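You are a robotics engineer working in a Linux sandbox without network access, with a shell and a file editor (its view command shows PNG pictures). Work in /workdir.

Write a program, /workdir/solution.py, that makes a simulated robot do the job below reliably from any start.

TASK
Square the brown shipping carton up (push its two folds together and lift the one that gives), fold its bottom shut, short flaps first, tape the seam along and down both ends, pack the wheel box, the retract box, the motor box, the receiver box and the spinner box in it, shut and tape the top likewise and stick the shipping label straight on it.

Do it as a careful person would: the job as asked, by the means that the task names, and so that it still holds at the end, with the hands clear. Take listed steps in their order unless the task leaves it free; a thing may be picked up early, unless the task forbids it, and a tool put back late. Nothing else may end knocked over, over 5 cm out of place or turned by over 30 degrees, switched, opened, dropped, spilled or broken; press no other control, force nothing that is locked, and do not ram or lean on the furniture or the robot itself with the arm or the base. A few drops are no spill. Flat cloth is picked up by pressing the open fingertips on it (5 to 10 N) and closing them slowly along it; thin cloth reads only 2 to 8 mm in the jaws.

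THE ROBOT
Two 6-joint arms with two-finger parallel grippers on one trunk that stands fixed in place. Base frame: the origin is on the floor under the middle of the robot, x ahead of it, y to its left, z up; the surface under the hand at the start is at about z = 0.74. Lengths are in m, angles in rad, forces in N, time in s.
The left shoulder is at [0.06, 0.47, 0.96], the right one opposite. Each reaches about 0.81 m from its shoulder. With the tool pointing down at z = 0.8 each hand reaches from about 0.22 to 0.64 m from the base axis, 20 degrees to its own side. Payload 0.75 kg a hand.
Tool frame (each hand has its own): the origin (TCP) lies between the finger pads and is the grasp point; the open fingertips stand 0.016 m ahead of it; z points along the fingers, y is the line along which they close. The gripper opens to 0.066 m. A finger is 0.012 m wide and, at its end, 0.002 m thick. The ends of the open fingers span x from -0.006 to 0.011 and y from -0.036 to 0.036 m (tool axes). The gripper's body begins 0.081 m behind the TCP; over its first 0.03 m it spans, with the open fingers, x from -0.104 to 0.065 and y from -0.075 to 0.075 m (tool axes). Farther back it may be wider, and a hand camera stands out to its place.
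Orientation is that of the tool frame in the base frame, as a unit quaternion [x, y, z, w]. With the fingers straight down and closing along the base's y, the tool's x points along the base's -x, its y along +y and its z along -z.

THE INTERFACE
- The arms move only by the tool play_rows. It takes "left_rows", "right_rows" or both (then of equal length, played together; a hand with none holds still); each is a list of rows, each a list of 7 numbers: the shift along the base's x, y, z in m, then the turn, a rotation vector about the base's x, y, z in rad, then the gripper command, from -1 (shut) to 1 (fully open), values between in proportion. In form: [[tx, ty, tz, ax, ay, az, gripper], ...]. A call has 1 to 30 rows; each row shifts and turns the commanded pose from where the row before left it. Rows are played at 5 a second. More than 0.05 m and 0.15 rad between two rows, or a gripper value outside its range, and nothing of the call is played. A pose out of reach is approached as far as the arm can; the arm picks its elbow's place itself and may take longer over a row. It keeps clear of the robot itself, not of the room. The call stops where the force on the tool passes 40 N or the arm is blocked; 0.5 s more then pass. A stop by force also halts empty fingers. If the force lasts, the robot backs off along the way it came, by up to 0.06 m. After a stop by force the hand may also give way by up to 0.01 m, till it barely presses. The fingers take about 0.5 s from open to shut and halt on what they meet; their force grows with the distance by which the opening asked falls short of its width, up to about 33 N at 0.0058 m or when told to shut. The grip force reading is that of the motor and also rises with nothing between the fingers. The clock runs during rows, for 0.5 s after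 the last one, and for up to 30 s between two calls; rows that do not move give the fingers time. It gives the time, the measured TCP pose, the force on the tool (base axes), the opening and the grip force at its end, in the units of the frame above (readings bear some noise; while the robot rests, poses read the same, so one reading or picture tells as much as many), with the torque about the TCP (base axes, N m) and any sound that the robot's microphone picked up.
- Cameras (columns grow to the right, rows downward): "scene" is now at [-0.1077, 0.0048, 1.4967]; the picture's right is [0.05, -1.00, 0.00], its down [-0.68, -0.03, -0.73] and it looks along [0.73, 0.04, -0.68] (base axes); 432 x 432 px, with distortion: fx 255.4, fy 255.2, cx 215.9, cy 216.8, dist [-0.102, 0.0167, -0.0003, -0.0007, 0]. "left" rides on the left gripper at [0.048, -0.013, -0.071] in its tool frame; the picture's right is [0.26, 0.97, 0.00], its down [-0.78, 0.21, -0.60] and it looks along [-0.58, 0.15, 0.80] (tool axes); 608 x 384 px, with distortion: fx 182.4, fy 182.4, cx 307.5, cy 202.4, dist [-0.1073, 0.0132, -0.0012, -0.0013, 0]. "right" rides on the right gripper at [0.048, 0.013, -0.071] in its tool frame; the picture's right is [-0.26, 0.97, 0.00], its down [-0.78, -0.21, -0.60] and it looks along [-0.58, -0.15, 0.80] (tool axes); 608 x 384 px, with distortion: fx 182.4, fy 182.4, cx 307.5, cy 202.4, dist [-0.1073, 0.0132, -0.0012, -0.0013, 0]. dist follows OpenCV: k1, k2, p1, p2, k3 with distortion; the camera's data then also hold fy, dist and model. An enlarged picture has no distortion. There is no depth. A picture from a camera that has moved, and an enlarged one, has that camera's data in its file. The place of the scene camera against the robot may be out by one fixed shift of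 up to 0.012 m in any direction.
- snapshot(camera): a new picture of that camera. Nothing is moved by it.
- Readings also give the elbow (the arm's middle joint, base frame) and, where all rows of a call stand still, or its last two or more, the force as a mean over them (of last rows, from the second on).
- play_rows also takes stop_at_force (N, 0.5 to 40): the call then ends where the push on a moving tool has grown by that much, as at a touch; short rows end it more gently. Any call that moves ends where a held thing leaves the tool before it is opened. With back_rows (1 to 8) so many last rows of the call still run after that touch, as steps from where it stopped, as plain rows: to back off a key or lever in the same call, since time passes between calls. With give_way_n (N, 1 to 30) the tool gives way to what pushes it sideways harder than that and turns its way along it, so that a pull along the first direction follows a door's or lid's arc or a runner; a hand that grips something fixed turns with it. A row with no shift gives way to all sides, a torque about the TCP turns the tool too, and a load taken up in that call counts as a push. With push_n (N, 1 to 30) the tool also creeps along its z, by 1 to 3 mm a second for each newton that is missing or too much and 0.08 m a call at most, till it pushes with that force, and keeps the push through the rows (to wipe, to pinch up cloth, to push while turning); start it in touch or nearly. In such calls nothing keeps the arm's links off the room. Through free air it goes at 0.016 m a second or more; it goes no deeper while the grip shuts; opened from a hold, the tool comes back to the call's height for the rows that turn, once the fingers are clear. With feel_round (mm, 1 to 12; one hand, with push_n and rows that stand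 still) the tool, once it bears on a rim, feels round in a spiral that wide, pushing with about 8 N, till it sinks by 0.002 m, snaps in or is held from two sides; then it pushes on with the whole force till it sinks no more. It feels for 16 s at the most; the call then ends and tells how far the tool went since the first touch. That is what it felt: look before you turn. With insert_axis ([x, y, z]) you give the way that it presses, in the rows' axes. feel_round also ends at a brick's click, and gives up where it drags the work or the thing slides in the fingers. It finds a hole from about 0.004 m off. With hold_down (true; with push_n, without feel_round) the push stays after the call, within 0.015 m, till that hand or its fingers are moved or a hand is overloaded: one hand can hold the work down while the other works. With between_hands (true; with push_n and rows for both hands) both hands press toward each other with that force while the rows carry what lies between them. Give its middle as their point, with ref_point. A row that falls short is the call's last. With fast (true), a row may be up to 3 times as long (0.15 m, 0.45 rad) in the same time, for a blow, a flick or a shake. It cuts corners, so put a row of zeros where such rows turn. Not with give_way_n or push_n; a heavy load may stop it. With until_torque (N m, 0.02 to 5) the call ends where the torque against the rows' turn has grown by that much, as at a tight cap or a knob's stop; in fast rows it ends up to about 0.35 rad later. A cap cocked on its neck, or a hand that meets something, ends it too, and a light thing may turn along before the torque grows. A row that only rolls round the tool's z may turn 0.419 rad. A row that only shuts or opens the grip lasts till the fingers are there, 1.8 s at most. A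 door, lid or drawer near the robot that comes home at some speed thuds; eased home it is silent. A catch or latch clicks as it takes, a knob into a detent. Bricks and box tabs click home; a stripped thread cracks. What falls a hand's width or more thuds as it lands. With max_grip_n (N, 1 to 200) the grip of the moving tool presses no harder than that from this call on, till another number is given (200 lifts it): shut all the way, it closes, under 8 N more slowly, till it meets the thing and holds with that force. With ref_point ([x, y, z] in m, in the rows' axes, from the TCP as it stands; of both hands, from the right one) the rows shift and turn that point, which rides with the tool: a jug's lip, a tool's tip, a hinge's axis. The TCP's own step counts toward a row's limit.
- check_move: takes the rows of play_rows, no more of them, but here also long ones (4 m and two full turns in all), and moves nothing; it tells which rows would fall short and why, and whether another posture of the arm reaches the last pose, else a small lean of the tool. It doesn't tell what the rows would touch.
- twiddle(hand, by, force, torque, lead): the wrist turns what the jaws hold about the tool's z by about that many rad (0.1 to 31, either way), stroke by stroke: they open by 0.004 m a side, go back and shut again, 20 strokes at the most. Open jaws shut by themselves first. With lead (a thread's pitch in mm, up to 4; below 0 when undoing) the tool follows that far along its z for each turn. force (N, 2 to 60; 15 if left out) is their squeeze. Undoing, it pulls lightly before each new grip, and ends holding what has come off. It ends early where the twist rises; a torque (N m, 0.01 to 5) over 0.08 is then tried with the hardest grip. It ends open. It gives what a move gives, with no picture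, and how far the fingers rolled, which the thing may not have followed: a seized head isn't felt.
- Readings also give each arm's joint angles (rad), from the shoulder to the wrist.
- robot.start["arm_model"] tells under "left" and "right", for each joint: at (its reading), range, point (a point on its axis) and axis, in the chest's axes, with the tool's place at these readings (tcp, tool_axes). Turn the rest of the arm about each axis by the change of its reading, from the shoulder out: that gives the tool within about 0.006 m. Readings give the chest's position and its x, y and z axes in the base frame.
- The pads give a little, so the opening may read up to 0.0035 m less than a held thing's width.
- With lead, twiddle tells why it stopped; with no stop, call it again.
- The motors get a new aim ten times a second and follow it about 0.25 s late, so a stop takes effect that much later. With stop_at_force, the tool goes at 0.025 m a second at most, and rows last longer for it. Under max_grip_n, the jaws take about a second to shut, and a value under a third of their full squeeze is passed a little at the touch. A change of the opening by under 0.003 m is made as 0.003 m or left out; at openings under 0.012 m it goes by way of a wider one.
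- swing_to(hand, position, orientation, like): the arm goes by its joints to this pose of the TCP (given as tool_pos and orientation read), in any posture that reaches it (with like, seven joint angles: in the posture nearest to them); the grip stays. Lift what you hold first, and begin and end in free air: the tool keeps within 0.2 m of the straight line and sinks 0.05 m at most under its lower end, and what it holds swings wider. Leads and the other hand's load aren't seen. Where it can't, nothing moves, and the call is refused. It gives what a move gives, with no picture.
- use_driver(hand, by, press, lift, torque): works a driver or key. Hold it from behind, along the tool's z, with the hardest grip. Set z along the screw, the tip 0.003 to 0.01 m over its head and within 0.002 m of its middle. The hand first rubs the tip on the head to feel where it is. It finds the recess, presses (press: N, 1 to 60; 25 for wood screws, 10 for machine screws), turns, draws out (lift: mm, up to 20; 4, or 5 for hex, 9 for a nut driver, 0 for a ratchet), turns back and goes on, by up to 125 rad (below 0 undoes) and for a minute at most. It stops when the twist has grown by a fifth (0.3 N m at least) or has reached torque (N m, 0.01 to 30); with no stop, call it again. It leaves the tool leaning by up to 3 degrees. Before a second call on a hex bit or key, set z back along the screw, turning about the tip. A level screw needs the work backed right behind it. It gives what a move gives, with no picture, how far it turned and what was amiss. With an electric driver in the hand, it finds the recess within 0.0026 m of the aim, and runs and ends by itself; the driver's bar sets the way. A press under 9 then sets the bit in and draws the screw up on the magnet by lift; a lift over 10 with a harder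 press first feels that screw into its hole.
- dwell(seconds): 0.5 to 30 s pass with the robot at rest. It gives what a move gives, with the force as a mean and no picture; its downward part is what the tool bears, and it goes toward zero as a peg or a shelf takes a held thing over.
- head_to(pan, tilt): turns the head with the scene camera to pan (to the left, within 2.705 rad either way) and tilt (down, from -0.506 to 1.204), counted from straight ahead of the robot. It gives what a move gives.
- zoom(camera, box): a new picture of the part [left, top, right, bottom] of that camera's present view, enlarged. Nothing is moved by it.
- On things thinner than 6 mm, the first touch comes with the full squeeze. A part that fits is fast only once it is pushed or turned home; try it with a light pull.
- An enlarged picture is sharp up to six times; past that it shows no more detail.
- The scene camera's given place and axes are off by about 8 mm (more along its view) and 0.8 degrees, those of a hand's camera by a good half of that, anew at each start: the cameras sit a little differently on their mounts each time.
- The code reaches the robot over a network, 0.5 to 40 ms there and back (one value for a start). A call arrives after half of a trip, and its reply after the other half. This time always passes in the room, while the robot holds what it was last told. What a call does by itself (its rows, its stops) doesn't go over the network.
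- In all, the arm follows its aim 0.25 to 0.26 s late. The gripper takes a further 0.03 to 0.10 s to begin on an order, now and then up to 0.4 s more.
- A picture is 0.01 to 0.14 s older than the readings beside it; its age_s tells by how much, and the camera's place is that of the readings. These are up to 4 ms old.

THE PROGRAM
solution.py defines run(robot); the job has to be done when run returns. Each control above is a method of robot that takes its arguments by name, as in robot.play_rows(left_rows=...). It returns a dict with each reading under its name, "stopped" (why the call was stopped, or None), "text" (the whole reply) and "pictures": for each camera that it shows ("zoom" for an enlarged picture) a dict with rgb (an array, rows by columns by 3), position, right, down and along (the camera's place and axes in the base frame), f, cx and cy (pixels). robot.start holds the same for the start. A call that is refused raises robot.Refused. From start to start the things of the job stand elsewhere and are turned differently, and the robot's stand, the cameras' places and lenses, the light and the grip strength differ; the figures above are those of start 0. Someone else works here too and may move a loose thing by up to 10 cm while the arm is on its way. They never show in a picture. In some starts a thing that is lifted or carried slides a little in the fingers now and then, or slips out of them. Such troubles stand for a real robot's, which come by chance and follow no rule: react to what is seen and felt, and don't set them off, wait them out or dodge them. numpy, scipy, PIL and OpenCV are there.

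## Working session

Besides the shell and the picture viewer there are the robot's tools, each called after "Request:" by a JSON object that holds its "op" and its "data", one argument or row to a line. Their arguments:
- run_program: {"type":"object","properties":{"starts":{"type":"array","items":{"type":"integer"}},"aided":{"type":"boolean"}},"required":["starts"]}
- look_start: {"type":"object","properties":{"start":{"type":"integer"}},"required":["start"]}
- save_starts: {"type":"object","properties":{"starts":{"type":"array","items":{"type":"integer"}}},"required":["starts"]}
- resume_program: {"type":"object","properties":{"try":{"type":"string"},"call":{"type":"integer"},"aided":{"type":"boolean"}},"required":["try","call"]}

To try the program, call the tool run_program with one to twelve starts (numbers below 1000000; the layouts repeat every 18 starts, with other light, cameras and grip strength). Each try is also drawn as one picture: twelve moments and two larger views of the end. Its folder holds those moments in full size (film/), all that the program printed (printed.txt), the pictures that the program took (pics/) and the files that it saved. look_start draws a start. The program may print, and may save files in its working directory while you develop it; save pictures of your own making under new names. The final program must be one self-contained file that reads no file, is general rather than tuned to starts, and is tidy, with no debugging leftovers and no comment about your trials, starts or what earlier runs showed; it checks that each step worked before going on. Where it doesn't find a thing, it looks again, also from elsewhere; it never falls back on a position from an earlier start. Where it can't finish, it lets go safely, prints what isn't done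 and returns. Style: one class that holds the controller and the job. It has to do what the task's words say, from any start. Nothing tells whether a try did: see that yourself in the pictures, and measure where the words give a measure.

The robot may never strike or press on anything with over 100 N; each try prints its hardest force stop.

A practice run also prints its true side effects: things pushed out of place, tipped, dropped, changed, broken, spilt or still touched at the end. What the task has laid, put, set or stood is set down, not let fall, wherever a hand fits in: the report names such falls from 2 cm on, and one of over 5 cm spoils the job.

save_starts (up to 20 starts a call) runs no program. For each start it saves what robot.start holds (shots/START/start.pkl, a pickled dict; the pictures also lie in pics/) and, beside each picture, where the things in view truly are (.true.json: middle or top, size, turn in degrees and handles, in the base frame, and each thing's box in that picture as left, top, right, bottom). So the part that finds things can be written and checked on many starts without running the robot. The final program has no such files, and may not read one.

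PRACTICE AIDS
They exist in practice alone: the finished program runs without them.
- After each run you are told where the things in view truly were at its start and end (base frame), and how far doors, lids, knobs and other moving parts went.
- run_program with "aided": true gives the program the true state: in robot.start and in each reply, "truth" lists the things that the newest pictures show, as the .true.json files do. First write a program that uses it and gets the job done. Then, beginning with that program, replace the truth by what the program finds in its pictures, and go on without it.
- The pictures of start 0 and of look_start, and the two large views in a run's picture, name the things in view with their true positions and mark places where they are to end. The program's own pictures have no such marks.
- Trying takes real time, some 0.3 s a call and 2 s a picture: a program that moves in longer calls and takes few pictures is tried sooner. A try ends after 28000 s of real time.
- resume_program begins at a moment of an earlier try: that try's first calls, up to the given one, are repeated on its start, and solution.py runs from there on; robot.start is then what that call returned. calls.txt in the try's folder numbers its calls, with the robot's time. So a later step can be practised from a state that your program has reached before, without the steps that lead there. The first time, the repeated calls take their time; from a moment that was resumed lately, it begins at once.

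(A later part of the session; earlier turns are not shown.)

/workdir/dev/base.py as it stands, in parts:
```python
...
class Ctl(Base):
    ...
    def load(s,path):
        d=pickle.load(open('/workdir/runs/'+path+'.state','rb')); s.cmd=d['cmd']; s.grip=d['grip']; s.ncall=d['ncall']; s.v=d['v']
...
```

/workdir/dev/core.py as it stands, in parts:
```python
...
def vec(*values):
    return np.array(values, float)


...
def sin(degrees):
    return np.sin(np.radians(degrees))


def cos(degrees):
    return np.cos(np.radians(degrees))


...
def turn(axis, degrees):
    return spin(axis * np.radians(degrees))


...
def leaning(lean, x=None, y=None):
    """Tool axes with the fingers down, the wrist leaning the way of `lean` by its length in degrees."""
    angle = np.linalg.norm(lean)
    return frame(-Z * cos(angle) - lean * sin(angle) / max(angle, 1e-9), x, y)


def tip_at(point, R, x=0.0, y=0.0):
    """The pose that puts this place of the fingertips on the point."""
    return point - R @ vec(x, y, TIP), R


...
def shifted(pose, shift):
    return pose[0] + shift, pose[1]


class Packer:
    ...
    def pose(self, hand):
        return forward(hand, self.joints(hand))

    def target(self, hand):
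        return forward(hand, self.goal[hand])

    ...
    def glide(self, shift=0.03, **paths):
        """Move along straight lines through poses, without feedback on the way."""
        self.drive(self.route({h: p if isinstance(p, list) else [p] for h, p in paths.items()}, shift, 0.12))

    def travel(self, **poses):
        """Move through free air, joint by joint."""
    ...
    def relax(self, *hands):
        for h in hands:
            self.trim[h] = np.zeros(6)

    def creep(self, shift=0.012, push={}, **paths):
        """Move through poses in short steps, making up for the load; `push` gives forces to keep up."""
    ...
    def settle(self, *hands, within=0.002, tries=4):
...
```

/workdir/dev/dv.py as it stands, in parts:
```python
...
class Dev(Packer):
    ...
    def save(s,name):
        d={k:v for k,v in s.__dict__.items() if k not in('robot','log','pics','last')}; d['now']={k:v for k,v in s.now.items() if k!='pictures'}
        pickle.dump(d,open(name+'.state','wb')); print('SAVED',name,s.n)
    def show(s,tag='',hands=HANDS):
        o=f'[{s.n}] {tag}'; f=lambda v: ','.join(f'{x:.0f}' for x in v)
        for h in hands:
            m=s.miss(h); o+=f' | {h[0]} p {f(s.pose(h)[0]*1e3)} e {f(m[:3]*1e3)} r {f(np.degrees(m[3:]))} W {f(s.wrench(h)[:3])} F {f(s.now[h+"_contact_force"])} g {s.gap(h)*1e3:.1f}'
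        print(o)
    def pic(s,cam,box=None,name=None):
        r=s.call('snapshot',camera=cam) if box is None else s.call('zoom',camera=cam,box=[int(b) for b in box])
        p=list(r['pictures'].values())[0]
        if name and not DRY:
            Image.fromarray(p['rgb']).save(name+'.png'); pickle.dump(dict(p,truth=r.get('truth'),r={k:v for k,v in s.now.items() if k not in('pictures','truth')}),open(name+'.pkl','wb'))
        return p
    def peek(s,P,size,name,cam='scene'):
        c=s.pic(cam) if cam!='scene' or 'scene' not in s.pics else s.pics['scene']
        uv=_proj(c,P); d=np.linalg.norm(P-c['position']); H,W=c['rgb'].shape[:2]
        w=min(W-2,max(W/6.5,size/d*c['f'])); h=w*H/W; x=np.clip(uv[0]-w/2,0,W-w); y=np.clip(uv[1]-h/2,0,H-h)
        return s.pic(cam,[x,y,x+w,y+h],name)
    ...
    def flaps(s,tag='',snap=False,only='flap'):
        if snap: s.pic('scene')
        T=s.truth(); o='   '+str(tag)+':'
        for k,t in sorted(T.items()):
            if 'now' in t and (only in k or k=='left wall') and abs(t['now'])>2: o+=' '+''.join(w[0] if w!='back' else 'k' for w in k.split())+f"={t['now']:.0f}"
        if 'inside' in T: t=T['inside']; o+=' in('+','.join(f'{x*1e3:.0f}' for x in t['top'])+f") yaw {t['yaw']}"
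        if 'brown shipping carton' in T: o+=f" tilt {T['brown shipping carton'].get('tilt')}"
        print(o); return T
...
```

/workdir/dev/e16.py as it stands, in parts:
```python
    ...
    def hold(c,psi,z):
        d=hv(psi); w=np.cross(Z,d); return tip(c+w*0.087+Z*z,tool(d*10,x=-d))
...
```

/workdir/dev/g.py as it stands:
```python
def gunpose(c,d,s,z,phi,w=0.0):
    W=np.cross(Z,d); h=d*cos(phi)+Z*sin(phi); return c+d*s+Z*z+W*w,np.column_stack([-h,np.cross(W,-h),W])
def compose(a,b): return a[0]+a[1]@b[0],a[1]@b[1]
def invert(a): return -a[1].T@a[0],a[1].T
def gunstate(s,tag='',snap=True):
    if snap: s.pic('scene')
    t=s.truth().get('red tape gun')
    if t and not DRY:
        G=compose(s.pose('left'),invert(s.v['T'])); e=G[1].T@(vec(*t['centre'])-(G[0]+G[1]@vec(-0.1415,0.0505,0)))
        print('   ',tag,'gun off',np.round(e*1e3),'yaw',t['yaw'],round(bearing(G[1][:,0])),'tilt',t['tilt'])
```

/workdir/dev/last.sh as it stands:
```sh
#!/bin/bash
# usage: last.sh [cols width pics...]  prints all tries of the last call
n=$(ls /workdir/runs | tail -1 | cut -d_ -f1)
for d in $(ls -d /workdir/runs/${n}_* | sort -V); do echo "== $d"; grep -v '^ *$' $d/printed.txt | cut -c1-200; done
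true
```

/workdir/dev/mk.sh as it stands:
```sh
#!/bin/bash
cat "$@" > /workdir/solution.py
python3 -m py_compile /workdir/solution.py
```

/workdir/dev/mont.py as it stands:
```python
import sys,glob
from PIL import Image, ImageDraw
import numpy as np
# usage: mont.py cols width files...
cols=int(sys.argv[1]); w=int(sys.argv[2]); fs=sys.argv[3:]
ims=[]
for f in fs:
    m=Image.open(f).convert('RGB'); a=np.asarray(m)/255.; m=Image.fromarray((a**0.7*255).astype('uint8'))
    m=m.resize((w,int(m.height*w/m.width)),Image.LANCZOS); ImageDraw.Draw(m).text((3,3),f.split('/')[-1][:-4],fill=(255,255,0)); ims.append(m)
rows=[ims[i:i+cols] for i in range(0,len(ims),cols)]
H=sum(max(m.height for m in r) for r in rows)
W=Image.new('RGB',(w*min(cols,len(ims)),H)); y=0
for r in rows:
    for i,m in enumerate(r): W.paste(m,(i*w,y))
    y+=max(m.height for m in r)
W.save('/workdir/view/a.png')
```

Request:
{"op": "resume_program", "data": {
  "try": "027_start5",
  "call": 195,
  "aided": true
}}

```text
start 5: the program ran to its end; ended at 294 s after 51 calls; force stops 0; side effects: spares carton back bottom is still touched; spares carton front bottom is still touched; tape gun is still touched; picture: runs/028_start5/film.png
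truly, at the start (base frame, m): wheel box middle [0.549, -0.226, 0.755], turned 5.0 degrees; brown shipping carton inside top [0.39, 0.105, 0.828], turned -90.0 degrees; retract box middle [0.455, -0.412, 0.756], turned -5.0 degrees; motor box middle [0.296, -0.28, 0.76], turned 18.0 degrees; receiver box middle [0.636, -0.187, 0.752], turned 76.0 degrees; spinner box middle [0.356, -0.363, 0.761], turned -173.0 degrees; shipping label middle [0.52, 0.465, 0.815], turned -90.0 degrees; brown shipping carton left wall middle [0.435, 0.14, 0.749], turned to 2.0 degrees (shut 90.0, open 0.0); brown shipping carton left bottom flap middle [0.345, 0.14, 0.749], turned to 0.0 degrees (shut 90.0, open 0.0); brown shipping carton front bottom flap middle [0.341, 0.105, 0.742], turned to 0.0 degrees (shut 90.0, open 0.0); brown shipping carton left top flap middle [0.525, 0.14, 0.749], turned to 0.0 degrees (shut 90.0, open 0.0); red tape gun middle [0.454, 0.33, 0.769], turned 0.0 degrees; brown shipping carton back bottom flap middle [0.341, -0.065, 0.752], turned to 0.0 degrees (shut 90.0, open 0.0); brown shipping carton back wall middle [0.435, -0.065, 0.752], turned to 178.0 degrees (shut 90.0, open 0.0); brown shipping carton back top flap middle [0.529, -0.065, 0.752], turned to 0.0 degrees (shut 90.0, open 0.0); label feeder middle [0.546, 0.465, 0.777], turned -90.0 degrees
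truly, at the end (base frame, m): brown shipping carton middle [0.33, 0.138, 0.876], turned -144.0 degrees; wheel box middle [0.549, -0.226, 0.755], turned 5.0 degrees; brown shipping carton inside top [0.381, 0.068, 0.921], turned -144.0 degrees; retract box middle [0.455, -0.412, 0.756], turned -5.0 degrees; motor box middle [0.296, -0.28, 0.76], turned 18.0 degrees; receiver box middle [0.636, -0.187, 0.752], turned 76.0 degrees; spinner box middle [0.356, -0.363, 0.761], turned -173.0 degrees; shipping label middle [0.52, 0.465, 0.815], turned -90.0 degrees; brown shipping carton back bottom flap middle [0.404, 0.026, 0.944], turned to 66.5 degrees (shut 90.0, open 0.0); brown shipping carton left bottom flap middle [0.441, 0.114, 0.923], turned to 89.7 degrees (shut 90.0, open 0.0); brown shipping carton front bottom flap middle [0.355, 0.104, 0.935], turned to 78.8 degrees (shut 90.0, open 0.0); red tape gun middle [0.23, -0.054, 1.064], turned 78.0 degrees; brown shipping carton back wall middle [0.427, -0.006, 0.876], turned to 92.3 degrees (shut 90.0, open 0.0); brown shipping carton left wall middle [0.477, 0.138, 0.876], turned to 87.7 degrees (shut 90.0, open 0.0); brown shipping carton right bottom flap middle [0.316, 0.018, 0.923], turned to 90.1 degrees (shut 90.0, open 0.0); brown shipping carton right wall middle [0.28, -0.006, 0.876], turned to 87.7 degrees (shut 90.0, open 0.0)
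truly, parts that move: brown shipping carton left wall turns from 90 (shut) to 0 (open) degrees: 2 at the start, 2 to 87.7 on the way, 87.7 at the end; brown shipping carton left bottom flap turns from 90 (shut) to 0 (open) degrees: 0 at the start, 0 to 90.8 on the way, 89.7 at the end; brown shipping carton front bottom flap turns from 90 (shut) to 0 (open) degrees: 0 at the start, 0 to 78.8 on the way, 78.8 at the end; brown shipping carton left top flap turns from 90 (shut) to 0 (open) degrees: 0 at the start, -1.2 to 0 on the way, -1.2 at the end; brown shipping carton back bottom flap turns from 90 (shut) to 0 (open) degrees: 0 at the start, 0 to 66.5 on the way, 66.5 at the end; brown shipping carton back wall turns from 90 (shut) to 0 (open) degrees: 178 at the start, 92.3 to 178 on the way, 92.3 at the end; brown shipping carton back top flap turns from 90 (shut) to 0 (open) degrees: 0 at the start, 0 to 1.8 on the way, 1.8 at the end; brown shipping carton right bottom flap turns from 90 (shut) to 0 (open) degrees: 91.8 at the start, 90.1 to 91.8 on the way, 90.1 at the end
```

```bash
cd /workdir; dev/last.sh; python3 dev/mont.py 3 420 runs/028_start5/t{0,1,2}.png
```

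```text
== /workdir/runs/028_start5
(array([-0.2023,  0.0329, -0.0022]), array([[ 0.5589,  0.0096,  0.8292],
       [ 0.0073, -1.    ,  0.0066],
       [ 0.8292,  0.0023, -0.5589]]))
   held: kbf=66 fbf=78 lbf=90 lw=88 rbf=90 in(383,65,921) yaw -144.0 tilt 90
[207] hold | r p 433,70,959 e 1,4,18 r 2,-1,-0 W 3,6,-10 F 1,-1,30 g 65.3
   held: kbf=66 fbf=79 lbf=90 lw=88 rbf=90 in(382,67,921) yaw -144.0 tilt 90
    mid gun off [ 6. -4. 10.] yaw -172.0 -152 tilt 85
[213] pre | l p 219,-72,1074 e 1,1,-0 r 0,-0,-0 W -1,4,8 F 1,-4,-7 g 21.8 | r p 433,71,959 e 0,5,18 r 2,-1,-0 W 3,6,-10 F -1,-2,30 g 65.3
    pre gun off [ 4. -2. 10.] yaw 74.0 34 tilt 86
SAVED pre_tape 216
[220] -0.14 | l p 236,-63,1074 e 1,-1,-0 r -0,-0,0 W -1,4,9 F 2,-15,-1 g 21.8
     gun off [ 4. -1. 10.] yaw 74.0 33 tilt 86
   : kbf=66 fbf=79 lbf=90 lw=88 rbf=90 in(381,68,921) yaw -144.0 tilt 90
[223] -0.134 | l p 238,-59,1074 e -1,0,-0 r 0,0,-0 W -1,3,8 F 1,-12,-0 g 21.8
     gun off [ 4. -2.  9.] yaw 77.0 37 tilt 86
   : kbf=66 fbf=79 lbf=90 lw=88 rbf=90 in(381,68,921) yaw -144.0 tilt 90
[226] -0.128 | l p 239,-58,1076 e -5,-2,2 r -1,1,0 W -1,5,10 F -0,-10,-1 g 21.8
     gun off [ 5. -2.  9.] yaw 79.0 32 tilt 86
   : kbf=66 fbf=79 lbf=90 lw=88 rbf=90 in(381,68,921) yaw -144.0 tilt 90
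[232] -0.04 | l p 245,-54,1094 e 1,1,4 r -0,0,0 W -0,7,13 F -5,9,-9 g 22.0
     gun off [5. 1. 8.] yaw 84.0 33 tilt 88
   : kbf=66 fbf=79 lbf=90 lw=88 rbf=90 in(381,68,921) yaw -144.0 tilt 90
[238] -0.02 | l p 245,-55,1112 e 0,1,3 r -0,-0,-0 W 1,4,10 F -5,10,-9 g 22.0
     gun off [5. 0. 8.] yaw 81.0 32 tilt 88
   : kbf=66 fbf=79 lbf=90 lw=88 rbf=90 in(381,68,921) yaw -144.0 tilt 90
[244] 0 | l p 245,-55,1130 e 1,0,1 r 0,-0,-0 W 0,3,10 F -3,4,-9 g 22.0
     gun off [4. 0. 8.] yaw 78.0 33 tilt 88
   : kbf=66 fbf=79 lbf=90 lw=88 rbf=90 in(381,68,921) yaw -144.0 tilt 90
SAVED t2 246
```

View /workdir/view/a.png

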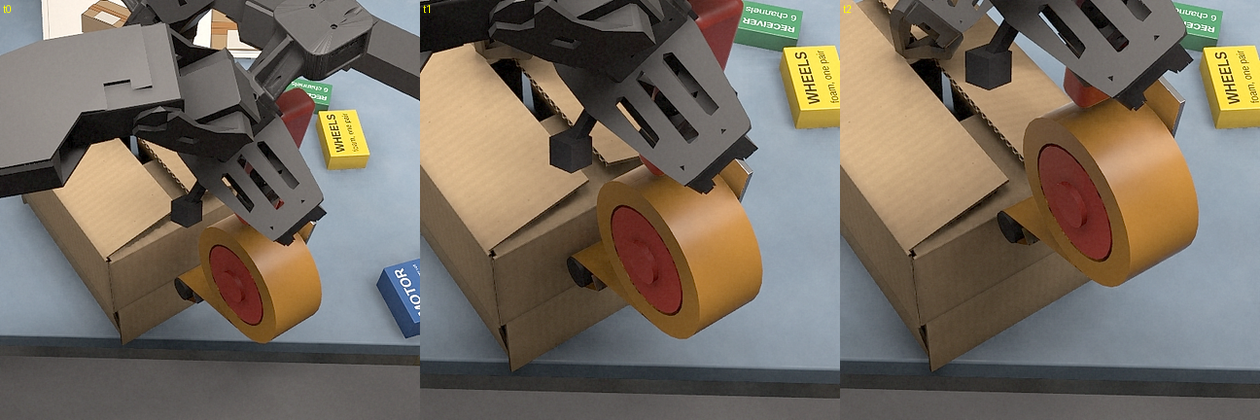

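```bash
cd /workdir; ls runs/028_start5/film; python3 -c "
import pickle
d=pickle.load(open('runs/028_start5/t2.pkl','rb')); print([t['name'] for t in d['truth']])
from PIL import Image
m=Image.open('runs/028_start5/film.png'); print(m.size); W,H=m.size; m.crop((0,int(H*0.55),W,H)).resize((1200,int(H*0.45*1200/W))).save('view/a.png')"
```

```text
00_198s.png
01_210s.png
02_241s.png
03_256s.png
04_268s.png
05_275s.png
06_281s.png
07_282s.png
08_284s.png
09_287s.png
10_294s.png
11_294s.png
['brown shipping carton', 'wheel box', 'brown shipping carton inside', 'retract box', 'motor box', 'receiver box', 'spinner box', 'shipping label', 'brown shipping carton back bottom flap', 'brown shipping carton left bottom flap', 'brown shipping carton front bottom flap', 'red tape gun', 'brown shipping carton back wall', 'brown shipping carton left wall', 'brown shipping carton right bottom flap', 'brown shipping carton right wall']
(1280, 1000)
```

View /workdir/view/a.png

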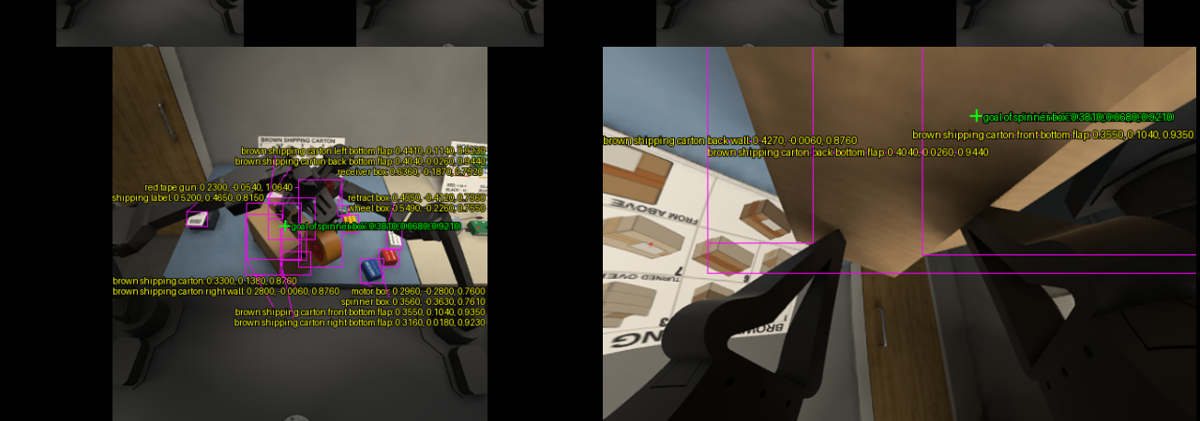

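```bash
cd /workdir; python3 dev/mont.py 2 620 runs/028_start5/t2.png runs/028_start5/l0.png
```

```text
(no output)
```

View /workdir/view/a.png

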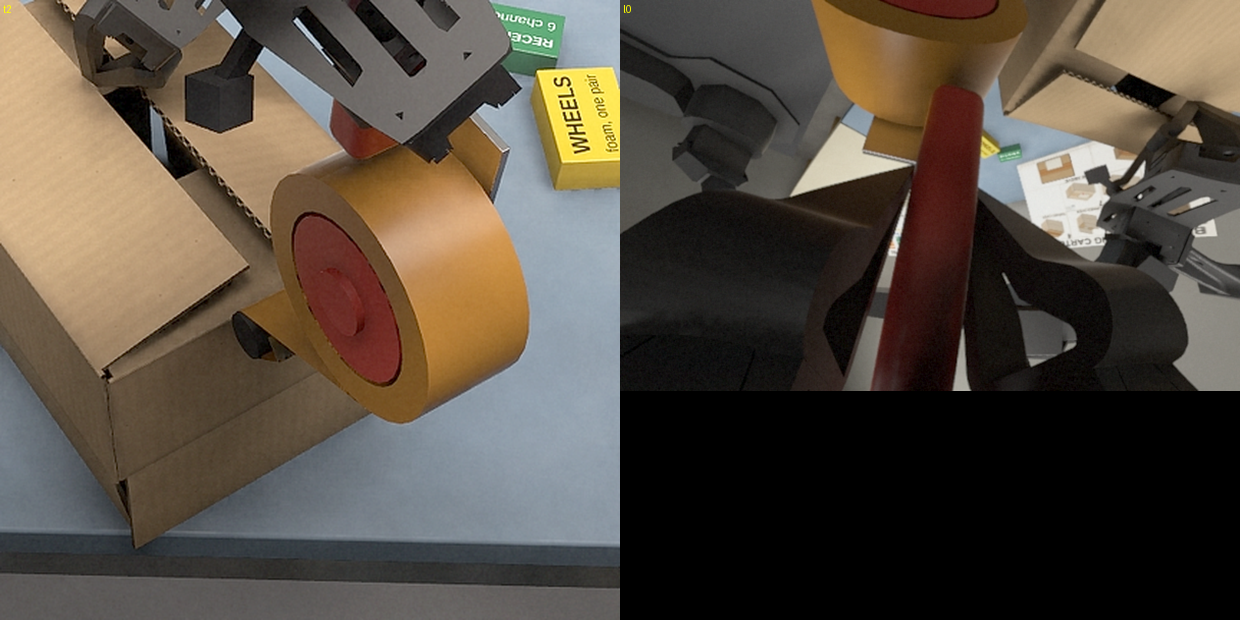

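```bash
cd /workdir/dev; cat > f5.py <<'E'
def main(robot,S):
    s=Dev(robot,'027_start5/up'); S.append(s); c,d=s.v['c'],s.v['d']; W=np.cross(Z,d); top=0.9307
    Rg=turn(Z,-9.4)@turn(Y,11); G=(vec(0.451,0.3435,0.837)+Rg@vec(0.1415,-0.0505,0),Rg); T=compose(invert(G),s.pose('left'))
    s.v['T']=T=compose(invert((vec(0,0,0),np.eye(3))),T); piv=vec(-0.19,0.0335,-0.016); Q=turn(Y,-4); T=s.v['T']=(piv+Q.T@(T[0]-piv)+vec(-0.003,0,-0.004),Q.T@T[1]); T=s.v['T']=(piv+Q@(Q@(T[0]-piv)),Q@Q@T[1]) if 0 else T
    gp=lambda *a,**k: compose(gunpose(c,d,*a,**k),T)
    a=30; l=-d*cos(a)-W*sin(a); hold=lambda z: tip_at(c+d*0.05+Z*z,leaning(l*30,x=-l),-0.006)
    s.travel(right=hold(top+0.07)); s.settle('right'); r=(0.085-0.035*cos(a))/sin(51)
    for al in (51,58,66,74,82,90):
        half=(0.085-r*sin(al))/cos(a); s.jaws['right']=min(1,(2*half-0.004)/0.033-1); s.creep(0.02,right=hold(top+r*cos(al)+0.001)); s.flaps(al)
    s.creep(push={'right':-Z*10},right=[hold(top)]*2); s.show('hold',['right']); s.flaps('held',True)
    s.glide(left=shifted(s.target('left'),Z*0.17)); s.travel(left=gp(-0.18,top+0.0,80,0.17))
    s.glide(left=[gp(-0.18,top-0.0,92,0.0),gp(-0.16,top-0.055,115)]); s.settle('left'); s.show('pre'); gunstate(s,'pre'); s.save('pre_tape')
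    for x in (-0.136,-0.128,-0.12,-0.112):
        s.creep(0.005,left=gp(x,top-0.055,115)); s.show(x,['left']); gunstate(s); s.flaps()
    s.peek(c-d*0.13+Z*0.9,0.25,'t1')
    for z in (-0.04,-0.02):
        s.creep(0.005,left=gp(-0.112,top+z,115)); s.show(z,['left']); gunstate(s); s.flaps()
    s.peek(c-d*0.13+Z*0.9,0.25,'t2'); s.save('t2')
    s.relax('left'); s.glide(0.01,left=gp(-0.17,top,95)); s.show('away',['left']); gunstate(s); s.flaps(); s.peek(c-d*0.13+Z*0.9,0.25,'t3')
E
cd ..; dev/mk.sh dev/core.py dev/dv.py dev/g.py dev/f5.py; python3 dev/dry.py 027_start5/up
```

```text
DRY 195 right q [0.92 0.86 0.44 0.09 1.33 2.89] [0.97 0.91 0.38 0.03 1.32 3.05]
DRY 196 right q [0.97 0.91 0.38 0.03 1.32 3.05] [0.96 0.88 0.39 0.04 1.33 3.05]
DRY 197 right q [0.96 0.88 0.39 0.04 1.33 3.05] [0.97 0.91 0.38 0.03 1.32 3.05]
DRY 198 right q [0.97 0.91 0.38 0.03 1.32 3.05] [0.96 0.88 0.39 0.04 1.33 3.05]
DRY 199 right q [0.96 0.88 0.39 0.04 1.33 3.05] [0.97 0.91 0.38 0.03 1.32 3.05]
DRY 200 right q [0.97 0.91 0.38 0.03 1.32 3.05] [0.96 0.84 0.52 0.04 1.24 3.04]
DRY 201 right q [0.96 0.84 0.52 0.04 1.24 3.04] [0.96 0.81 0.6  0.04 1.18 3.04]
DRY 202 right q [0.96 0.81 0.6  0.04 1.18 3.04] [0.96 0.83 0.64 0.05 1.15 3.03]
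DRY 203 right q [0.96 0.83 0.64 0.05 1.15 3.03] [0.96 0.8  0.68 0.04 1.11 3.03]
dry ok 248
```

```bash
cd /workdir; sed -i 's/leaning(l\*30,x=-l),-0.006)/leaning(l*30,x=l),0.011)/' dev/f5.py; dev/mk.sh dev/core.py dev/dv.py dev/g.py dev/f5.py; python3 dev/dry.py 027_start5/up
```

```text
DRY Traceback (most recent call last):
  File "/workdir/solution.py", line 341, in run
    try: main(robot,S)
         ~~~~^^^^^^^^^
  File "/workdir/solution.py", line 361, in main
    s.travel(right=hold(top+0.07)); s.settle('right'); r=(0.085-0.035*cos(a))/sin(51)
    ~~~~~~~~^^^^^^^^^^^^^^^^^^^^^^
  File "/workdir/solution.py", line 224, in travel
    q0, q1 = self.goal[h], self.solve(h, pose, 1)
                           ~~~~~~~~~~^^^^^^^^^^^^
  File "/workdir/solution.py", line 176, in solve
    raise Trouble(f'the {hand} hand cannot reach {pose[0].round(3)}')
<run_path>.Trouble: the right hand cannot reach [0.433 0.075 1.02 ]

dry ok 195
```

Request:
{"op": "resume_program", "data": {
  "try": "027_start5",
  "call": 195,
  "aided": true
}}

```text
start 5: the program ran to its end; ended at 256 s after 0 calls; force stops 0; side effects: tape gun is still touched; picture: runs/029_start5/film.png
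truly, at the start (base frame, m): wheel box middle [0.549, -0.226, 0.755], turned 5.0 degrees; brown shipping carton inside top [0.39, 0.105, 0.828], turned -90.0 degrees; retract box middle [0.455, -0.412, 0.756], turned -5.0 degrees; motor box middle [0.296, -0.28, 0.76], turned 18.0 degrees; receiver box middle [0.636, -0.187, 0.752], turned 76.0 degrees; spinner box middle [0.356, -0.363, 0.761], turned -173.0 degrees; shipping label middle [0.52, 0.465, 0.815], turned -90.0 degrees; brown shipping carton left wall middle [0.435, 0.14, 0.749], turned to 2.0 degrees (shut 90.0, open 0.0); brown shipping carton left bottom flap middle [0.345, 0.14, 0.749], turned to 0.0 degrees (shut 90.0, open 0.0); brown shipping carton front bottom flap middle [0.341, 0.105, 0.742], turned to 0.0 degrees (shut 90.0, open 0.0); brown shipping carton left top flap middle [0.525, 0.14, 0.749], turned to 0.0 degrees (shut 90.0, open 0.0); red tape gun middle [0.454, 0.33, 0.769], turned 0.0 degrees; brown shipping carton back bottom flap middle [0.341, -0.065, 0.752], turned to 0.0 degrees (shut 90.0, open 0.0); brown shipping carton back wall middle [0.435, -0.065, 0.752], turned to 178.0 degrees (shut 90.0, open 0.0); brown shipping carton back top flap middle [0.529, -0.065, 0.752], turned to 0.0 degrees (shut 90.0, open 0.0); label feeder middle [0.546, 0.465, 0.777], turned -90.0 degrees
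truly, at the end (base frame, m): brown shipping carton middle [0.343, 0.118, 0.876], turned -146.0 degrees; wheel box middle [0.549, -0.226, 0.755], turned 5.0 degrees; retract box middle [0.455, -0.412, 0.756], turned -5.0 degrees; motor box middle [0.296, -0.28, 0.76], turned 18.0 degrees; receiver box middle [0.636, -0.187, 0.752], turned 76.0 degrees; spinner box middle [0.356, -0.363, 0.761], turned -173.0 degrees; shipping label middle [0.52, 0.465, 0.815], turned -90.0 degrees; red tape gun middle [0.452, 0.343, 0.838], turned -9.0 degrees; brown shipping carton back bottom flap middle [0.416, -0.002, 0.954], turned to 51.0 degrees (shut 90.0, open 0.0); brown shipping carton back wall middle [0.435, -0.029, 0.876], turned to 92.3 degrees (shut 90.0, open 0.0); brown shipping carton right bottom flap middle [0.325, -0.002, 0.922], turned to 91.8 degrees (shut 90.0, open 0.0); brown shipping carton left bottom flap middle [0.453, 0.09, 0.923], turned to 90.8 degrees (shut 90.0, open 0.0); brown shipping carton front bottom flap middle [0.361, 0.09, 0.955], turned to 50.6 degrees (shut 90.0, open 0.0); label feeder middle [0.546, 0.465, 0.777], turned -90.0 degrees; brown shipping carton front top flap middle [0.343, 0.117, 0.783], turned to 1.0 degrees (shut 90.0, open 0.0); brown shipping carton left wall middle [0.489, 0.113, 0.876], turned to 87.7 degrees (shut 90.0, open 0.0)
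truly, parts that move: brown shipping carton left wall turns from 90 (shut) to 0 (open) degrees: 2 at the start, 2 to 87.7 on the way, 87.7 at the end; brown shipping carton left bottom flap turns from 90 (shut) to 0 (open) degrees: 0 at the start, 0 to 90.8 on the way, 90.8 at the end; brown shipping carton front bottom flap turns from 90 (shut) to 0 (open) degrees: 0 at the start, 0 to 50.6 on the way, 50.6 at the end; brown shipping carton left top flap turns from 90 (shut) to 0 (open) degrees: 0 at the start, 0 to 0 on the way, 0 at the end; brown shipping carton back bottom flap turns from 90 (shut) to 0 (open) degrees: 0 at the start, 0 to 51 on the way, 51 at the end; brown shipping carton back wall turns from 90 (shut) to 0 (open) degrees: 178 at the start, 92.3 to 178 on the way, 92.3 at the end; brown shipping carton back top flap turns from 90 (shut) to 0 (open) degrees: 0 at the start, 0 to 0 on the way, 0 at the end; brown shipping carton right bottom flap turns from 90 (shut) to 0 (open) degrees: 91.8 at the start, 91.8 to 91.8 on the way, 91.8 at the end
```

```bash
cd /workdir; dev/last.sh; python3 dev/mont.py 3 420 runs/029_start5/t{1,2,3}.png
```

```text
== /workdir/runs/029_start5
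Traceback (most recent call last):
  File "solution.py", line 341, in run
    try: main(robot,S)
         ~~~~^^^^^^^^^
  File "solution.py", line 361, in main
    s.travel(right=hold(top+0.07)); s.settle('right'); r=(0.085-0.035*cos(a))/sin(51)
    ~~~~~~~~^^^^^^^^^^^^^^^^^^^^^^
  File "solution.py", line 224, in travel
    q0, q1 = self.goal[h], self.solve(h, pose, 1)
                           ~~~~~~~~~~^^^^^^^^^^^^
  File "solution.py", line 176, in solve
    raise Trouble(f'the {hand} hand cannot reach {pose[0].round(3)}')
<run_path>.Trouble: the right hand cannot reach [0.433 0.075 1.02 ]Traceback (most recent call last):
  File "/workdir/dev/mont.py", line 8, in <module>
    m=Image.open(f).convert('RGB'); a=np.asarray(m)/255.; m=Image.fromarray((a**0.7*255).astype('uint8'))
      ~~~~~~~~~~^^^
    fp = builtins.open(filename, "rb")
FileNotFoundError: [Errno 2] No such file or directory: 'runs/029_start5/t1.png'
```

View /workdir/view/a.png

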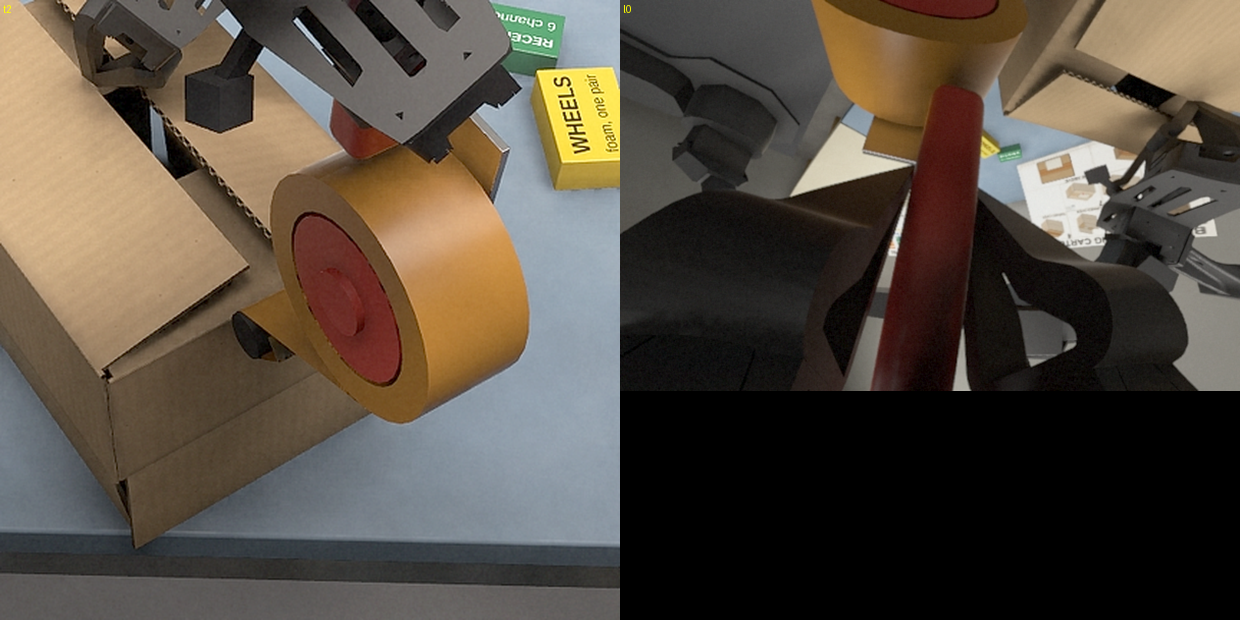

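```bash
cd /workdir; sed -i '1i import os\nif os.path.exists("/workdir/view/a.png"): os.remove("/workdir/view/a.png")' dev/mont.py; sed -i 's/c+d\*0.05+Z\*z/c+d*0.033+Z*z/' dev/f5.py; dev/mk.sh dev/core.py dev/dv.py dev/g.py dev/f5.py; python3 dev/dry.py 027_start5/up
```

```text
dry ok 248
```

Request:
{"op": "resume_program", "data": {
  "try": "027_start5",
  "call": 195,
  "aided": true
}}

```text
start 5: the program ran to its end; ended at 299 s after 52 calls; force stops 0; side effects: spares carton back bottom is still touched; spares carton front bottom is still touched; tape gun is still touched; picture: runs/030_start5/film.png
truly, at the start (base frame, m): wheel box middle [0.549, -0.226, 0.755], turned 5.0 degrees; brown shipping carton inside top [0.39, 0.105, 0.828], turned -90.0 degrees; retract box middle [0.455, -0.412, 0.756], turned -5.0 degrees; motor box middle [0.296, -0.28, 0.76], turned 18.0 degrees; receiver box middle [0.636, -0.187, 0.752], turned 76.0 degrees; spinner box middle [0.356, -0.363, 0.761], turned -173.0 degrees; shipping label middle [0.52, 0.465, 0.815], turned -90.0 degrees; brown shipping carton left wall middle [0.435, 0.14, 0.749], turned to 2.0 degrees (shut 90.0, open 0.0); brown shipping carton left bottom flap middle [0.345, 0.14, 0.749], turned to 0.0 degrees (shut 90.0, open 0.0); brown shipping carton front bottom flap middle [0.341, 0.105, 0.742], turned to 0.0 degrees (shut 90.0, open 0.0); brown shipping carton left top flap middle [0.525, 0.14, 0.749], turned to 0.0 degrees (shut 90.0, open 0.0); red tape gun middle [0.454, 0.33, 0.769], turned 0.0 degrees; brown shipping carton back bottom flap middle [0.341, -0.065, 0.752], turned to 0.0 degrees (shut 90.0, open 0.0); brown shipping carton back wall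 middle [0.435, -0.065, 0.752], turned to 178.0 degrees (shut 90.0, open 0.0); brown shipping carton back top flap middle [0.529, -0.065, 0.752], turned to 0.0 degrees (shut 90.0, open 0.0); label feeder middle [0.546, 0.465, 0.777], turned -90.0 degrees
truly, at the end (base frame, m): brown shipping carton middle [0.34, 0.113, 0.876], turned -146.0 degrees; wheel box middle [0.549, -0.226, 0.755], turned 5.0 degrees; brown shipping carton inside top [0.39, 0.041, 0.921], turned -146.0 degrees; retract box middle [0.455, -0.412, 0.756], turned -5.0 degrees; motor box middle [0.296, -0.28, 0.76], turned 18.0 degrees; receiver box middle [0.636, -0.187, 0.752], turned 76.0 degrees; spinner box middle [0.356, -0.363, 0.761], turned -173.0 degrees; shipping label middle [0.52, 0.465, 0.815], turned -90.0 degrees; brown shipping carton front bottom flap middle [0.365, 0.077, 0.927], turned to 90.3 degrees (shut 90.0, open 0.0); brown shipping carton back bottom flap middle [0.409, 0.002, 0.927], turned to 90.3 degrees (shut 90.0, open 0.0); red tape gun middle [0.198, -0.083, 1.033], turned 31.0 degrees; brown shipping carton left wall middle [0.488, 0.108, 0.876], turned to 88.0 degrees (shut 90.0, open 0.0); brown shipping carton back wall middle [0.434, -0.034, 0.876], turned to 92.0 degrees (shut 90.0, open 0.0); brown shipping carton right bottom flap middle [0.323, -0.006, 0.923], turned to 90.5 degrees (shut 90.0, open 0.0); brown shipping carton right wall middle [0.287, -0.029, 0.876], turned to 88.0 degrees (shut 90.0, open 0.0); brown shipping carton left top flap middle [0.488, 0.109, 0.786], turned to -1.2 degrees (shut 90.0, open 0.0)
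truly, parts that move: brown shipping carton left wall turns from 90 (shut) to 0 (open) degrees: 2 at the start, 2 to 88.1 on the way, 88 at the end; brown shipping carton left bottom flap turns from 90 (shut) to 0 (open) degrees: 0 at the start, 0 to 90.8 on the way, 90.3 at the end; brown shipping carton front bottom flap turns from 90 (shut) to 0 (open) degrees: 0 at the start, 0 to 90.3 on the way, 90.3 at the end; brown shipping carton left top flap turns from 90 (shut) to 0 (open) degrees: 0 at the start, -1.2 to 0 on the way, -1.2 at the end; brown shipping carton back bottom flap turns from 90 (shut) to 0 (open) degrees: 0 at the start, 0 to 90.3 on the way, 90.3 at the end; brown shipping carton back wall turns from 90 (shut) to 0 (open) degrees: 178 at the start, 91.9 to 178 on the way, 92 at the end; brown shipping carton back top flap turns from 90 (shut) to 0 (open) degrees: 0 at the start, 0 to 0 on the way, 0 at the end; brown shipping carton right bottom flap turns from 90 (shut) to 0 (open) degrees: 91.8 at the start, 90 to 91.8 on the way, 90.5 at the end
```

```bash
cd /workdir; dev/last.sh; python3 dev/mont.py 3 420 runs/030_start5/t{1,2,3}.png
```

```text
== /workdir/runs/030_start5
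   51: kbf=51 fbf=51 lbf=91 lw=88 rbf=92 tilt 90
   58: kbf=54 fbf=54 lbf=91 lw=88 rbf=92 tilt 90
   66: kbf=64 fbf=62 lbf=91 lw=88 rbf=92 tilt 90
   74: kbf=71 fbf=71 lbf=90 lw=88 rbf=90 tilt 90
   82: kbf=76 fbf=76 lbf=90 lw=88 rbf=90 tilt 90
   90: kbf=81 fbf=81 lbf=90 lw=88 rbf=90 tilt 90
[209] hold | r p 419,62,946 e 0,-4,-4 r -1,0,0 W 0,0,-10 F 2,2,12 g 31.0
   held: kbf=90 fbf=90 lbf=90 lw=88 rbf=90 in(389,41,921) yaw -146.0 tilt 90
[216] pre | l p 165,-112,1046 e -1,1,-1 r 0,-0,0 W -1,3,10 F -0,-9,-6 g 21.8 | r p 419,62,945 e -0,-4,-5 r -1,0,0 W 0,0,-10 F 0,1,11 g 31.0
    pre gun off [ 3. -3. -1.] yaw 29.0 35 tilt 92
SAVED pre_tape 217
[222] -0.136 | l p 179,-101,1048 e -6,-2,1 r -1,0,-0 W 1,0,8 F -2,-18,-2 g 21.8
     gun off [ 3. -2. -0.] yaw 26.0 33 tilt 93
   : kbf=90 fbf=90 lbf=90 lw=88 rbf=90 in(389,41,921) yaw -146.0 tilt 90
[225] -0.128 | l p 187,-96,1048 e -4,-1,1 r -1,1,0 W 2,1,8 F -4,-15,-3 g 22.1
     gun off [ 3. -0. -1.] yaw 25.0 33 tilt 93
   : kbf=90 fbf=90 lbf=90 lw=88 rbf=90 in(389,41,921) yaw -146.0 tilt 90
[228] -0.12 | l p 194,-92,1049 e -4,-2,2 r -1,0,-0 W 3,2,12 F -5,-18,-1 g 23.0
     gun off [ 3.  4. -0.] yaw 23.0 33 tilt 93
   : kbf=90 fbf=90 lbf=90 lw=88 rbf=90 in(389,41,921) yaw -146.0 tilt 90
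[231] -0.112 | l p 195,-89,1048 e -10,-3,1 r -1,1,-1 W 4,2,12 F -7,-17,-2 g 23.2
     gun off [ 4.  5. -1.] yaw 24.0 33 tilt 93
   : kbf=90 fbf=90 lbf=90 lw=88 rbf=90 in(389,41,921) yaw -146.0 tilt 90
[236] -0.04 | l p 210,-84,1064 e 5,2,2 r 0,0,1 W 5,5,14 F -7,-4,-9 g 27.2
     gun off [ 0. 13.  2.] yaw 46.0 35 tilt 91
   : kbf=90 fbf=90 lbf=90 lw=88 rbf=90 in(389,41,921) yaw -146.0 tilt 90
[242] -0.02 | l p 207,-85,1085 e 2,1,3 r 1,-1,-0 W 2,6,15 F -3,10,-9 g 27.2
     gun off [ 1. 11.  2.] yaw 46.0 34 tilt 91
   : kbf=90 fbf=90 lbf=90 lw=88 rbf=90 in(390,41,921) yaw -146.0 tilt 90
SAVED t2 244
[245] away | l p 212,-87,1105 e 1,-5,-26 r 3,0,-0 W 0,0,0 F 1,-4,-8 g 21.8
     gun off [ 8. -0.  3.] yaw 31.0 55 tilt 90
   : kbf=90 fbf=90 lbf=90 lw=88 rbf=90 in(390,41,921) yaw -146.0 tilt 90
```

View /workdir/view/a.png

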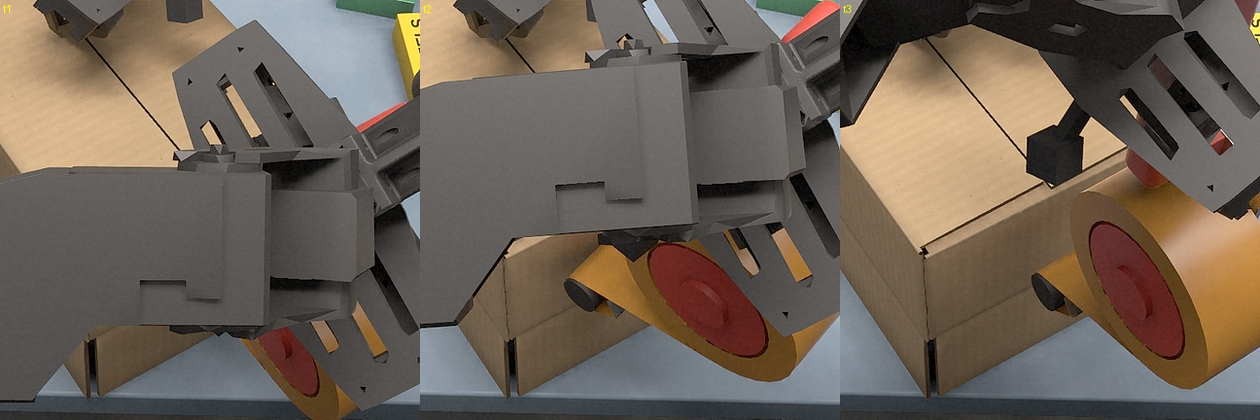

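```bash
cd /workdir/dev; cat > f6.py <<'E'
def main(robot,S):
    s=Dev(robot,'030_start5/pre_tape'); S.append(s); c,d=vec(0.389,0.041,0),s.v['d']; s.v['c']=c; W=np.cross(Z,d); top=0.9307; T=s.v['T']; s.pic('scene')
    gp=lambda *a,**k: compose(gunpose(c,d,*a,**k),T)
    s.glide(left=[gp(-0.17,top+0.035,95),gp(-0.112,top+0.03,88)]); s.settle('left'); s.show('above',['left']); gunstate(s); s.save('above'); tr=s.trim['left'].copy()
    for i,dz in enumerate((0.006,0.014,0.024)):
        s.glide(0.01,left=gp(-0.112,top+0.012-dz,88)); s.show(('down',dz),['left']); gunstate(s)
        s.glide(0.01,left=gp(-0.09,top+0.012-dz,88)); s.show('run',['left']); gunstate(s); s.peek(c-d*0.11+Z*0.93,0.2,f'r{i}')
        s.glide(0.01,left=gp(-0.09,top+0.04,88)); s.show('lift',['left']); gunstate(s); s.peek(c-d*0.11+Z*0.93,0.2,f't{i}'); s.glide(0.01,left=gp(-0.112,top+0.03,88))
E
cd ..; dev/mk.sh dev/core.py dev/dv.py dev/g.py dev/f6.py; python3 dev/dry.py 030_start5/pre_tape
```

```text
dry ok 251
```

Request:
{"op": "resume_program", "data": {
  "try": "030_start5",
  "call": 217,
  "aided": true
}}

```text
start 5: the program ran to its end; ended at 299 s after 27 calls; force stops 0; side effects: spares carton back bottom is still touched; spares carton front bottom is still touched; tape gun is still touched; picture: runs/031_start5/film.png
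truly, at the start (base frame, m): wheel box middle [0.549, -0.226, 0.755], turned 5.0 degrees; brown shipping carton inside top [0.39, 0.105, 0.828], turned -90.0 degrees; retract box middle [0.455, -0.412, 0.756], turned -5.0 degrees; motor box middle [0.296, -0.28, 0.76], turned 18.0 degrees; receiver box middle [0.636, -0.187, 0.752], turned 76.0 degrees; spinner box middle [0.356, -0.363, 0.761], turned -173.0 degrees; shipping label middle [0.52, 0.465, 0.815], turned -90.0 degrees; brown shipping carton left wall middle [0.435, 0.14, 0.749], turned to 2.0 degrees (shut 90.0, open 0.0); brown shipping carton left bottom flap middle [0.345, 0.14, 0.749], turned to 0.0 degrees (shut 90.0, open 0.0); brown shipping carton front bottom flap middle [0.341, 0.105, 0.742], turned to 0.0 degrees (shut 90.0, open 0.0); brown shipping carton left top flap middle [0.525, 0.14, 0.749], turned to 0.0 degrees (shut 90.0, open 0.0); red tape gun middle [0.454, 0.33, 0.769], turned 0.0 degrees; brown shipping carton back bottom flap middle [0.341, -0.065, 0.752], turned to 0.0 degrees (shut 90.0, open 0.0); brown shipping carton back wall middle [0.435, -0.065, 0.752], turned to 178.0 degrees (shut 90.0, open 0.0); brown shipping carton back top flap middle [0.529, -0.065, 0.752], turned to 0.0 degrees (shut 90.0, open 0.0); label feeder middle [0.546, 0.465, 0.777], turned -90.0 degrees
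truly, at the end (base frame, m): brown shipping carton middle [0.341, 0.111, 0.876], turned -146.0 degrees; wheel box middle [0.549, -0.226, 0.755], turned 5.0 degrees; brown shipping carton inside top [0.39, 0.04, 0.921], turned -146.0 degrees; retract box middle [0.455, -0.412, 0.756], turned -5.0 degrees; motor box middle [0.296, -0.28, 0.76], turned 18.0 degrees; receiver box middle [0.636, -0.187, 0.752], turned 76.0 degrees; spinner box middle [0.356, -0.363, 0.761], turned -173.0 degrees; shipping label middle [0.52, 0.465, 0.815], turned -90.0 degrees; brown shipping carton front bottom flap middle [0.366, 0.075, 0.927], turned to 90.3 degrees (shut 90.0, open 0.0); brown shipping carton back bottom flap middle [0.41, 0.0, 0.927], turned to 90.3 degrees (shut 90.0, open 0.0); red tape gun middle [0.258, -0.043, 1.083], turned 176.0 degrees; brown shipping carton left wall middle [0.489, 0.107, 0.876], turned to 88.0 degrees (shut 90.0, open 0.0); brown shipping carton back wall middle [0.435, -0.035, 0.876], turned to 92.0 degrees (shut 90.0, open 0.0); brown shipping carton right bottom flap middle [0.324, -0.008, 0.923], turned to 90.5 degrees (shut 90.0, open 0.0); brown shipping carton right wall middle [0.288, -0.031, 0.876], turned to 88.0 degrees (shut 90.0, open 0.0); brown shipping carton left top flap middle [0.489, 0.107, 0.786], turned to -1.2 degrees (shut 90.0, open 0.0)
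truly, parts that move: brown shipping carton left wall turns from 90 (shut) to 0 (open) degrees: 2 at the start, 2 to 88.1 on the way, 88 at the end; brown shipping carton left bottom flap turns from 90 (shut) to 0 (open) degrees: 0 at the start, 0 to 90.8 on the way, 90.4 at the end; brown shipping carton front bottom flap turns from 90 (shut) to 0 (open) degrees: 0 at the start, 0 to 90.3 on the way, 90.3 at the end; brown shipping carton left top flap turns from 90 (shut) to 0 (open) degrees: 0 at the start, -1.2 to 0 on the way, -1.2 at the end; brown shipping carton back bottom flap turns from 90 (shut) to 0 (open) degrees: 0 at the start, 0 to 90.3 on the way, 90.3 at the end; brown shipping carton back wall turns from 90 (shut) to 0 (open) degrees: 178 at the start, 91.9 to 178 on the way, 92 at the end; brown shipping carton back top flap turns from 90 (shut) to 0 (open) degrees: 0 at the start, 0 to 0 on the way, 0 at the end; brown shipping carton right bottom flap turns from 90 (shut) to 0 (open) degrees: 91.8 at the start, 90 to 91.8 on the way, 90.5 at the end
```

```bash
cd /workdir; dev/last.sh; python3 dev/mont.py 3 400 runs/031_start5/[rt]{0,1,2}.png
```

```text
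== /workdir/runs/031_start5
[222] above | l p 279,-41,1165 e 1,-1,-1 r 0,0,0 W -2,5,10 F -2,5,-5 g 21.8
     gun off [ 3. -2. -1.] yaw -100.0 -150 tilt 92
SAVED above 223
  <224 play_rows> heard: rip
[224] ('down', 0.006) | l p 277,-42,1149 e -1,-2,7 r -1,-0,-0 W -2,5,10 F 4,-11,7 g 21.8
     gun off [ 3. -3.  1.] yaw -94.0 -126 tilt 93
[226] run | l p 285,-35,1150 e -11,-7,8 r -1,-0,-1 W -2,5,10 F 1,-11,6 g 21.8
     gun off [ 4. -2.  0.] yaw -99.0 -126 tilt 93
  <229 play_rows> the right forearm leant on something, up to 5 N
[229] lift | l p 296,-29,1170 e -1,-1,-6 r 1,0,0 W -2,5,10 F -6,13,-13 g 21.8
     gun off [ 3. -3. -0.] yaw -115.0 -175 tilt 91
  <232 play_rows> the right forearm leant on something, up to 12 N
[233] ('down', 0.014) | l p 277,-42,1148 e -1,-2,14 r -2,-1,-0 W -2,5,10 F 3,-10,8 g 22.0
     gun off [ 3. -3.  4.] yaw -143.0 -109 tilt 90
  <235 play_rows> heard: rip
[235] run | l p 292,-33,1148 e -4,-5,14 r -2,-1,-0 W -2,5,10 F 1,-10,9 g 21.8
     gun off [ 3. -3.  5.] yaw -150.0 -109 tilt 90
[238] lift | l p 297,-30,1176 e 1,-2,0 r 0,-0,0 W -2,5,10 F -5,10,-12 g 21.8
     gun off [ 3. -3.  4.] yaw 154.0 -148 tilt 88
  <241 play_rows> the right forearm leant on something, up to 7 N
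  <242 play_rows> heard: rip
[242] ('down', 0.024) | l p 277,-41,1148 e -1,-0,24 r -3,-1,-1 W -2,5,10 F -1,-2,7 g 22.0
     gun off [ 2. -3.  7.] yaw 175.0 -93 tilt 89
  <244 play_rows> left hand out of reach, approached as far as the arm can: row 1 (row 1: the arm would meet the other arm; short by 0.011 m and 0.017 rad)
Traceback (most recent call last):
  File "solution.py", line 341, in run
    try: main(robot,S)
         ~~~~^^^^^^^^^
  File "solution.py", line 361, in main
    s.glide(0.01,left=gp(-0.09,top+0.012-dz,88)); s.show('run',['left']); gunstate(s); s.peek(c-d*0.11+Z*0.93,0.2,f'r{i}')
    ~~~~~~~^^^^^^^^^^^^^^^^^^^^^^^^^^^^^^^^^^^^^
  File "solution.py", line 218, in glide
    self.drive(self.route({h: p if isinstance(p, list) else [p] for h, p in paths.items()}, shift, 0.12))
    ~~~~~~~~~~^^^^^^^^^^^^^^^^^^^^^^^^^^^^^^^^^^^^^^^^^^^^^^^^^^^^^^^^^^^^^^^^^^^^^^^^^^^^^^^^^^^^^^^^^^^
  File "solution.py", line 202, in drive
    raise Trouble(f'a move was cut short ({reply["stopped"]})')
<run_path>.Trouble: a move was cut short (None)Traceback (most recent call last):
  File "/workdir/dev/mont.py", line 10, in <module>
    m=Image.open(f).convert('RGB'); a=np.asarray(m)/255.; m=Image.fromarray((a**0.7*255).astype('uint8'))
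      ~~~~~~~~~~^^^
    fp = builtins.open(filename, "rb")
FileNotFoundError: [Errno 2] No such file or directory: 'runs/031_start5/[rt]2.png'
```

View /workdir/view/a.png

```text
The path /workdir/view/a.png does not exist. Please provide a valid path.
```

```bash
cd /workdir; python3 dev/mont.py 4 320 runs/031_start5/[rt]{0,1}.png
```

```text
(no output)
```

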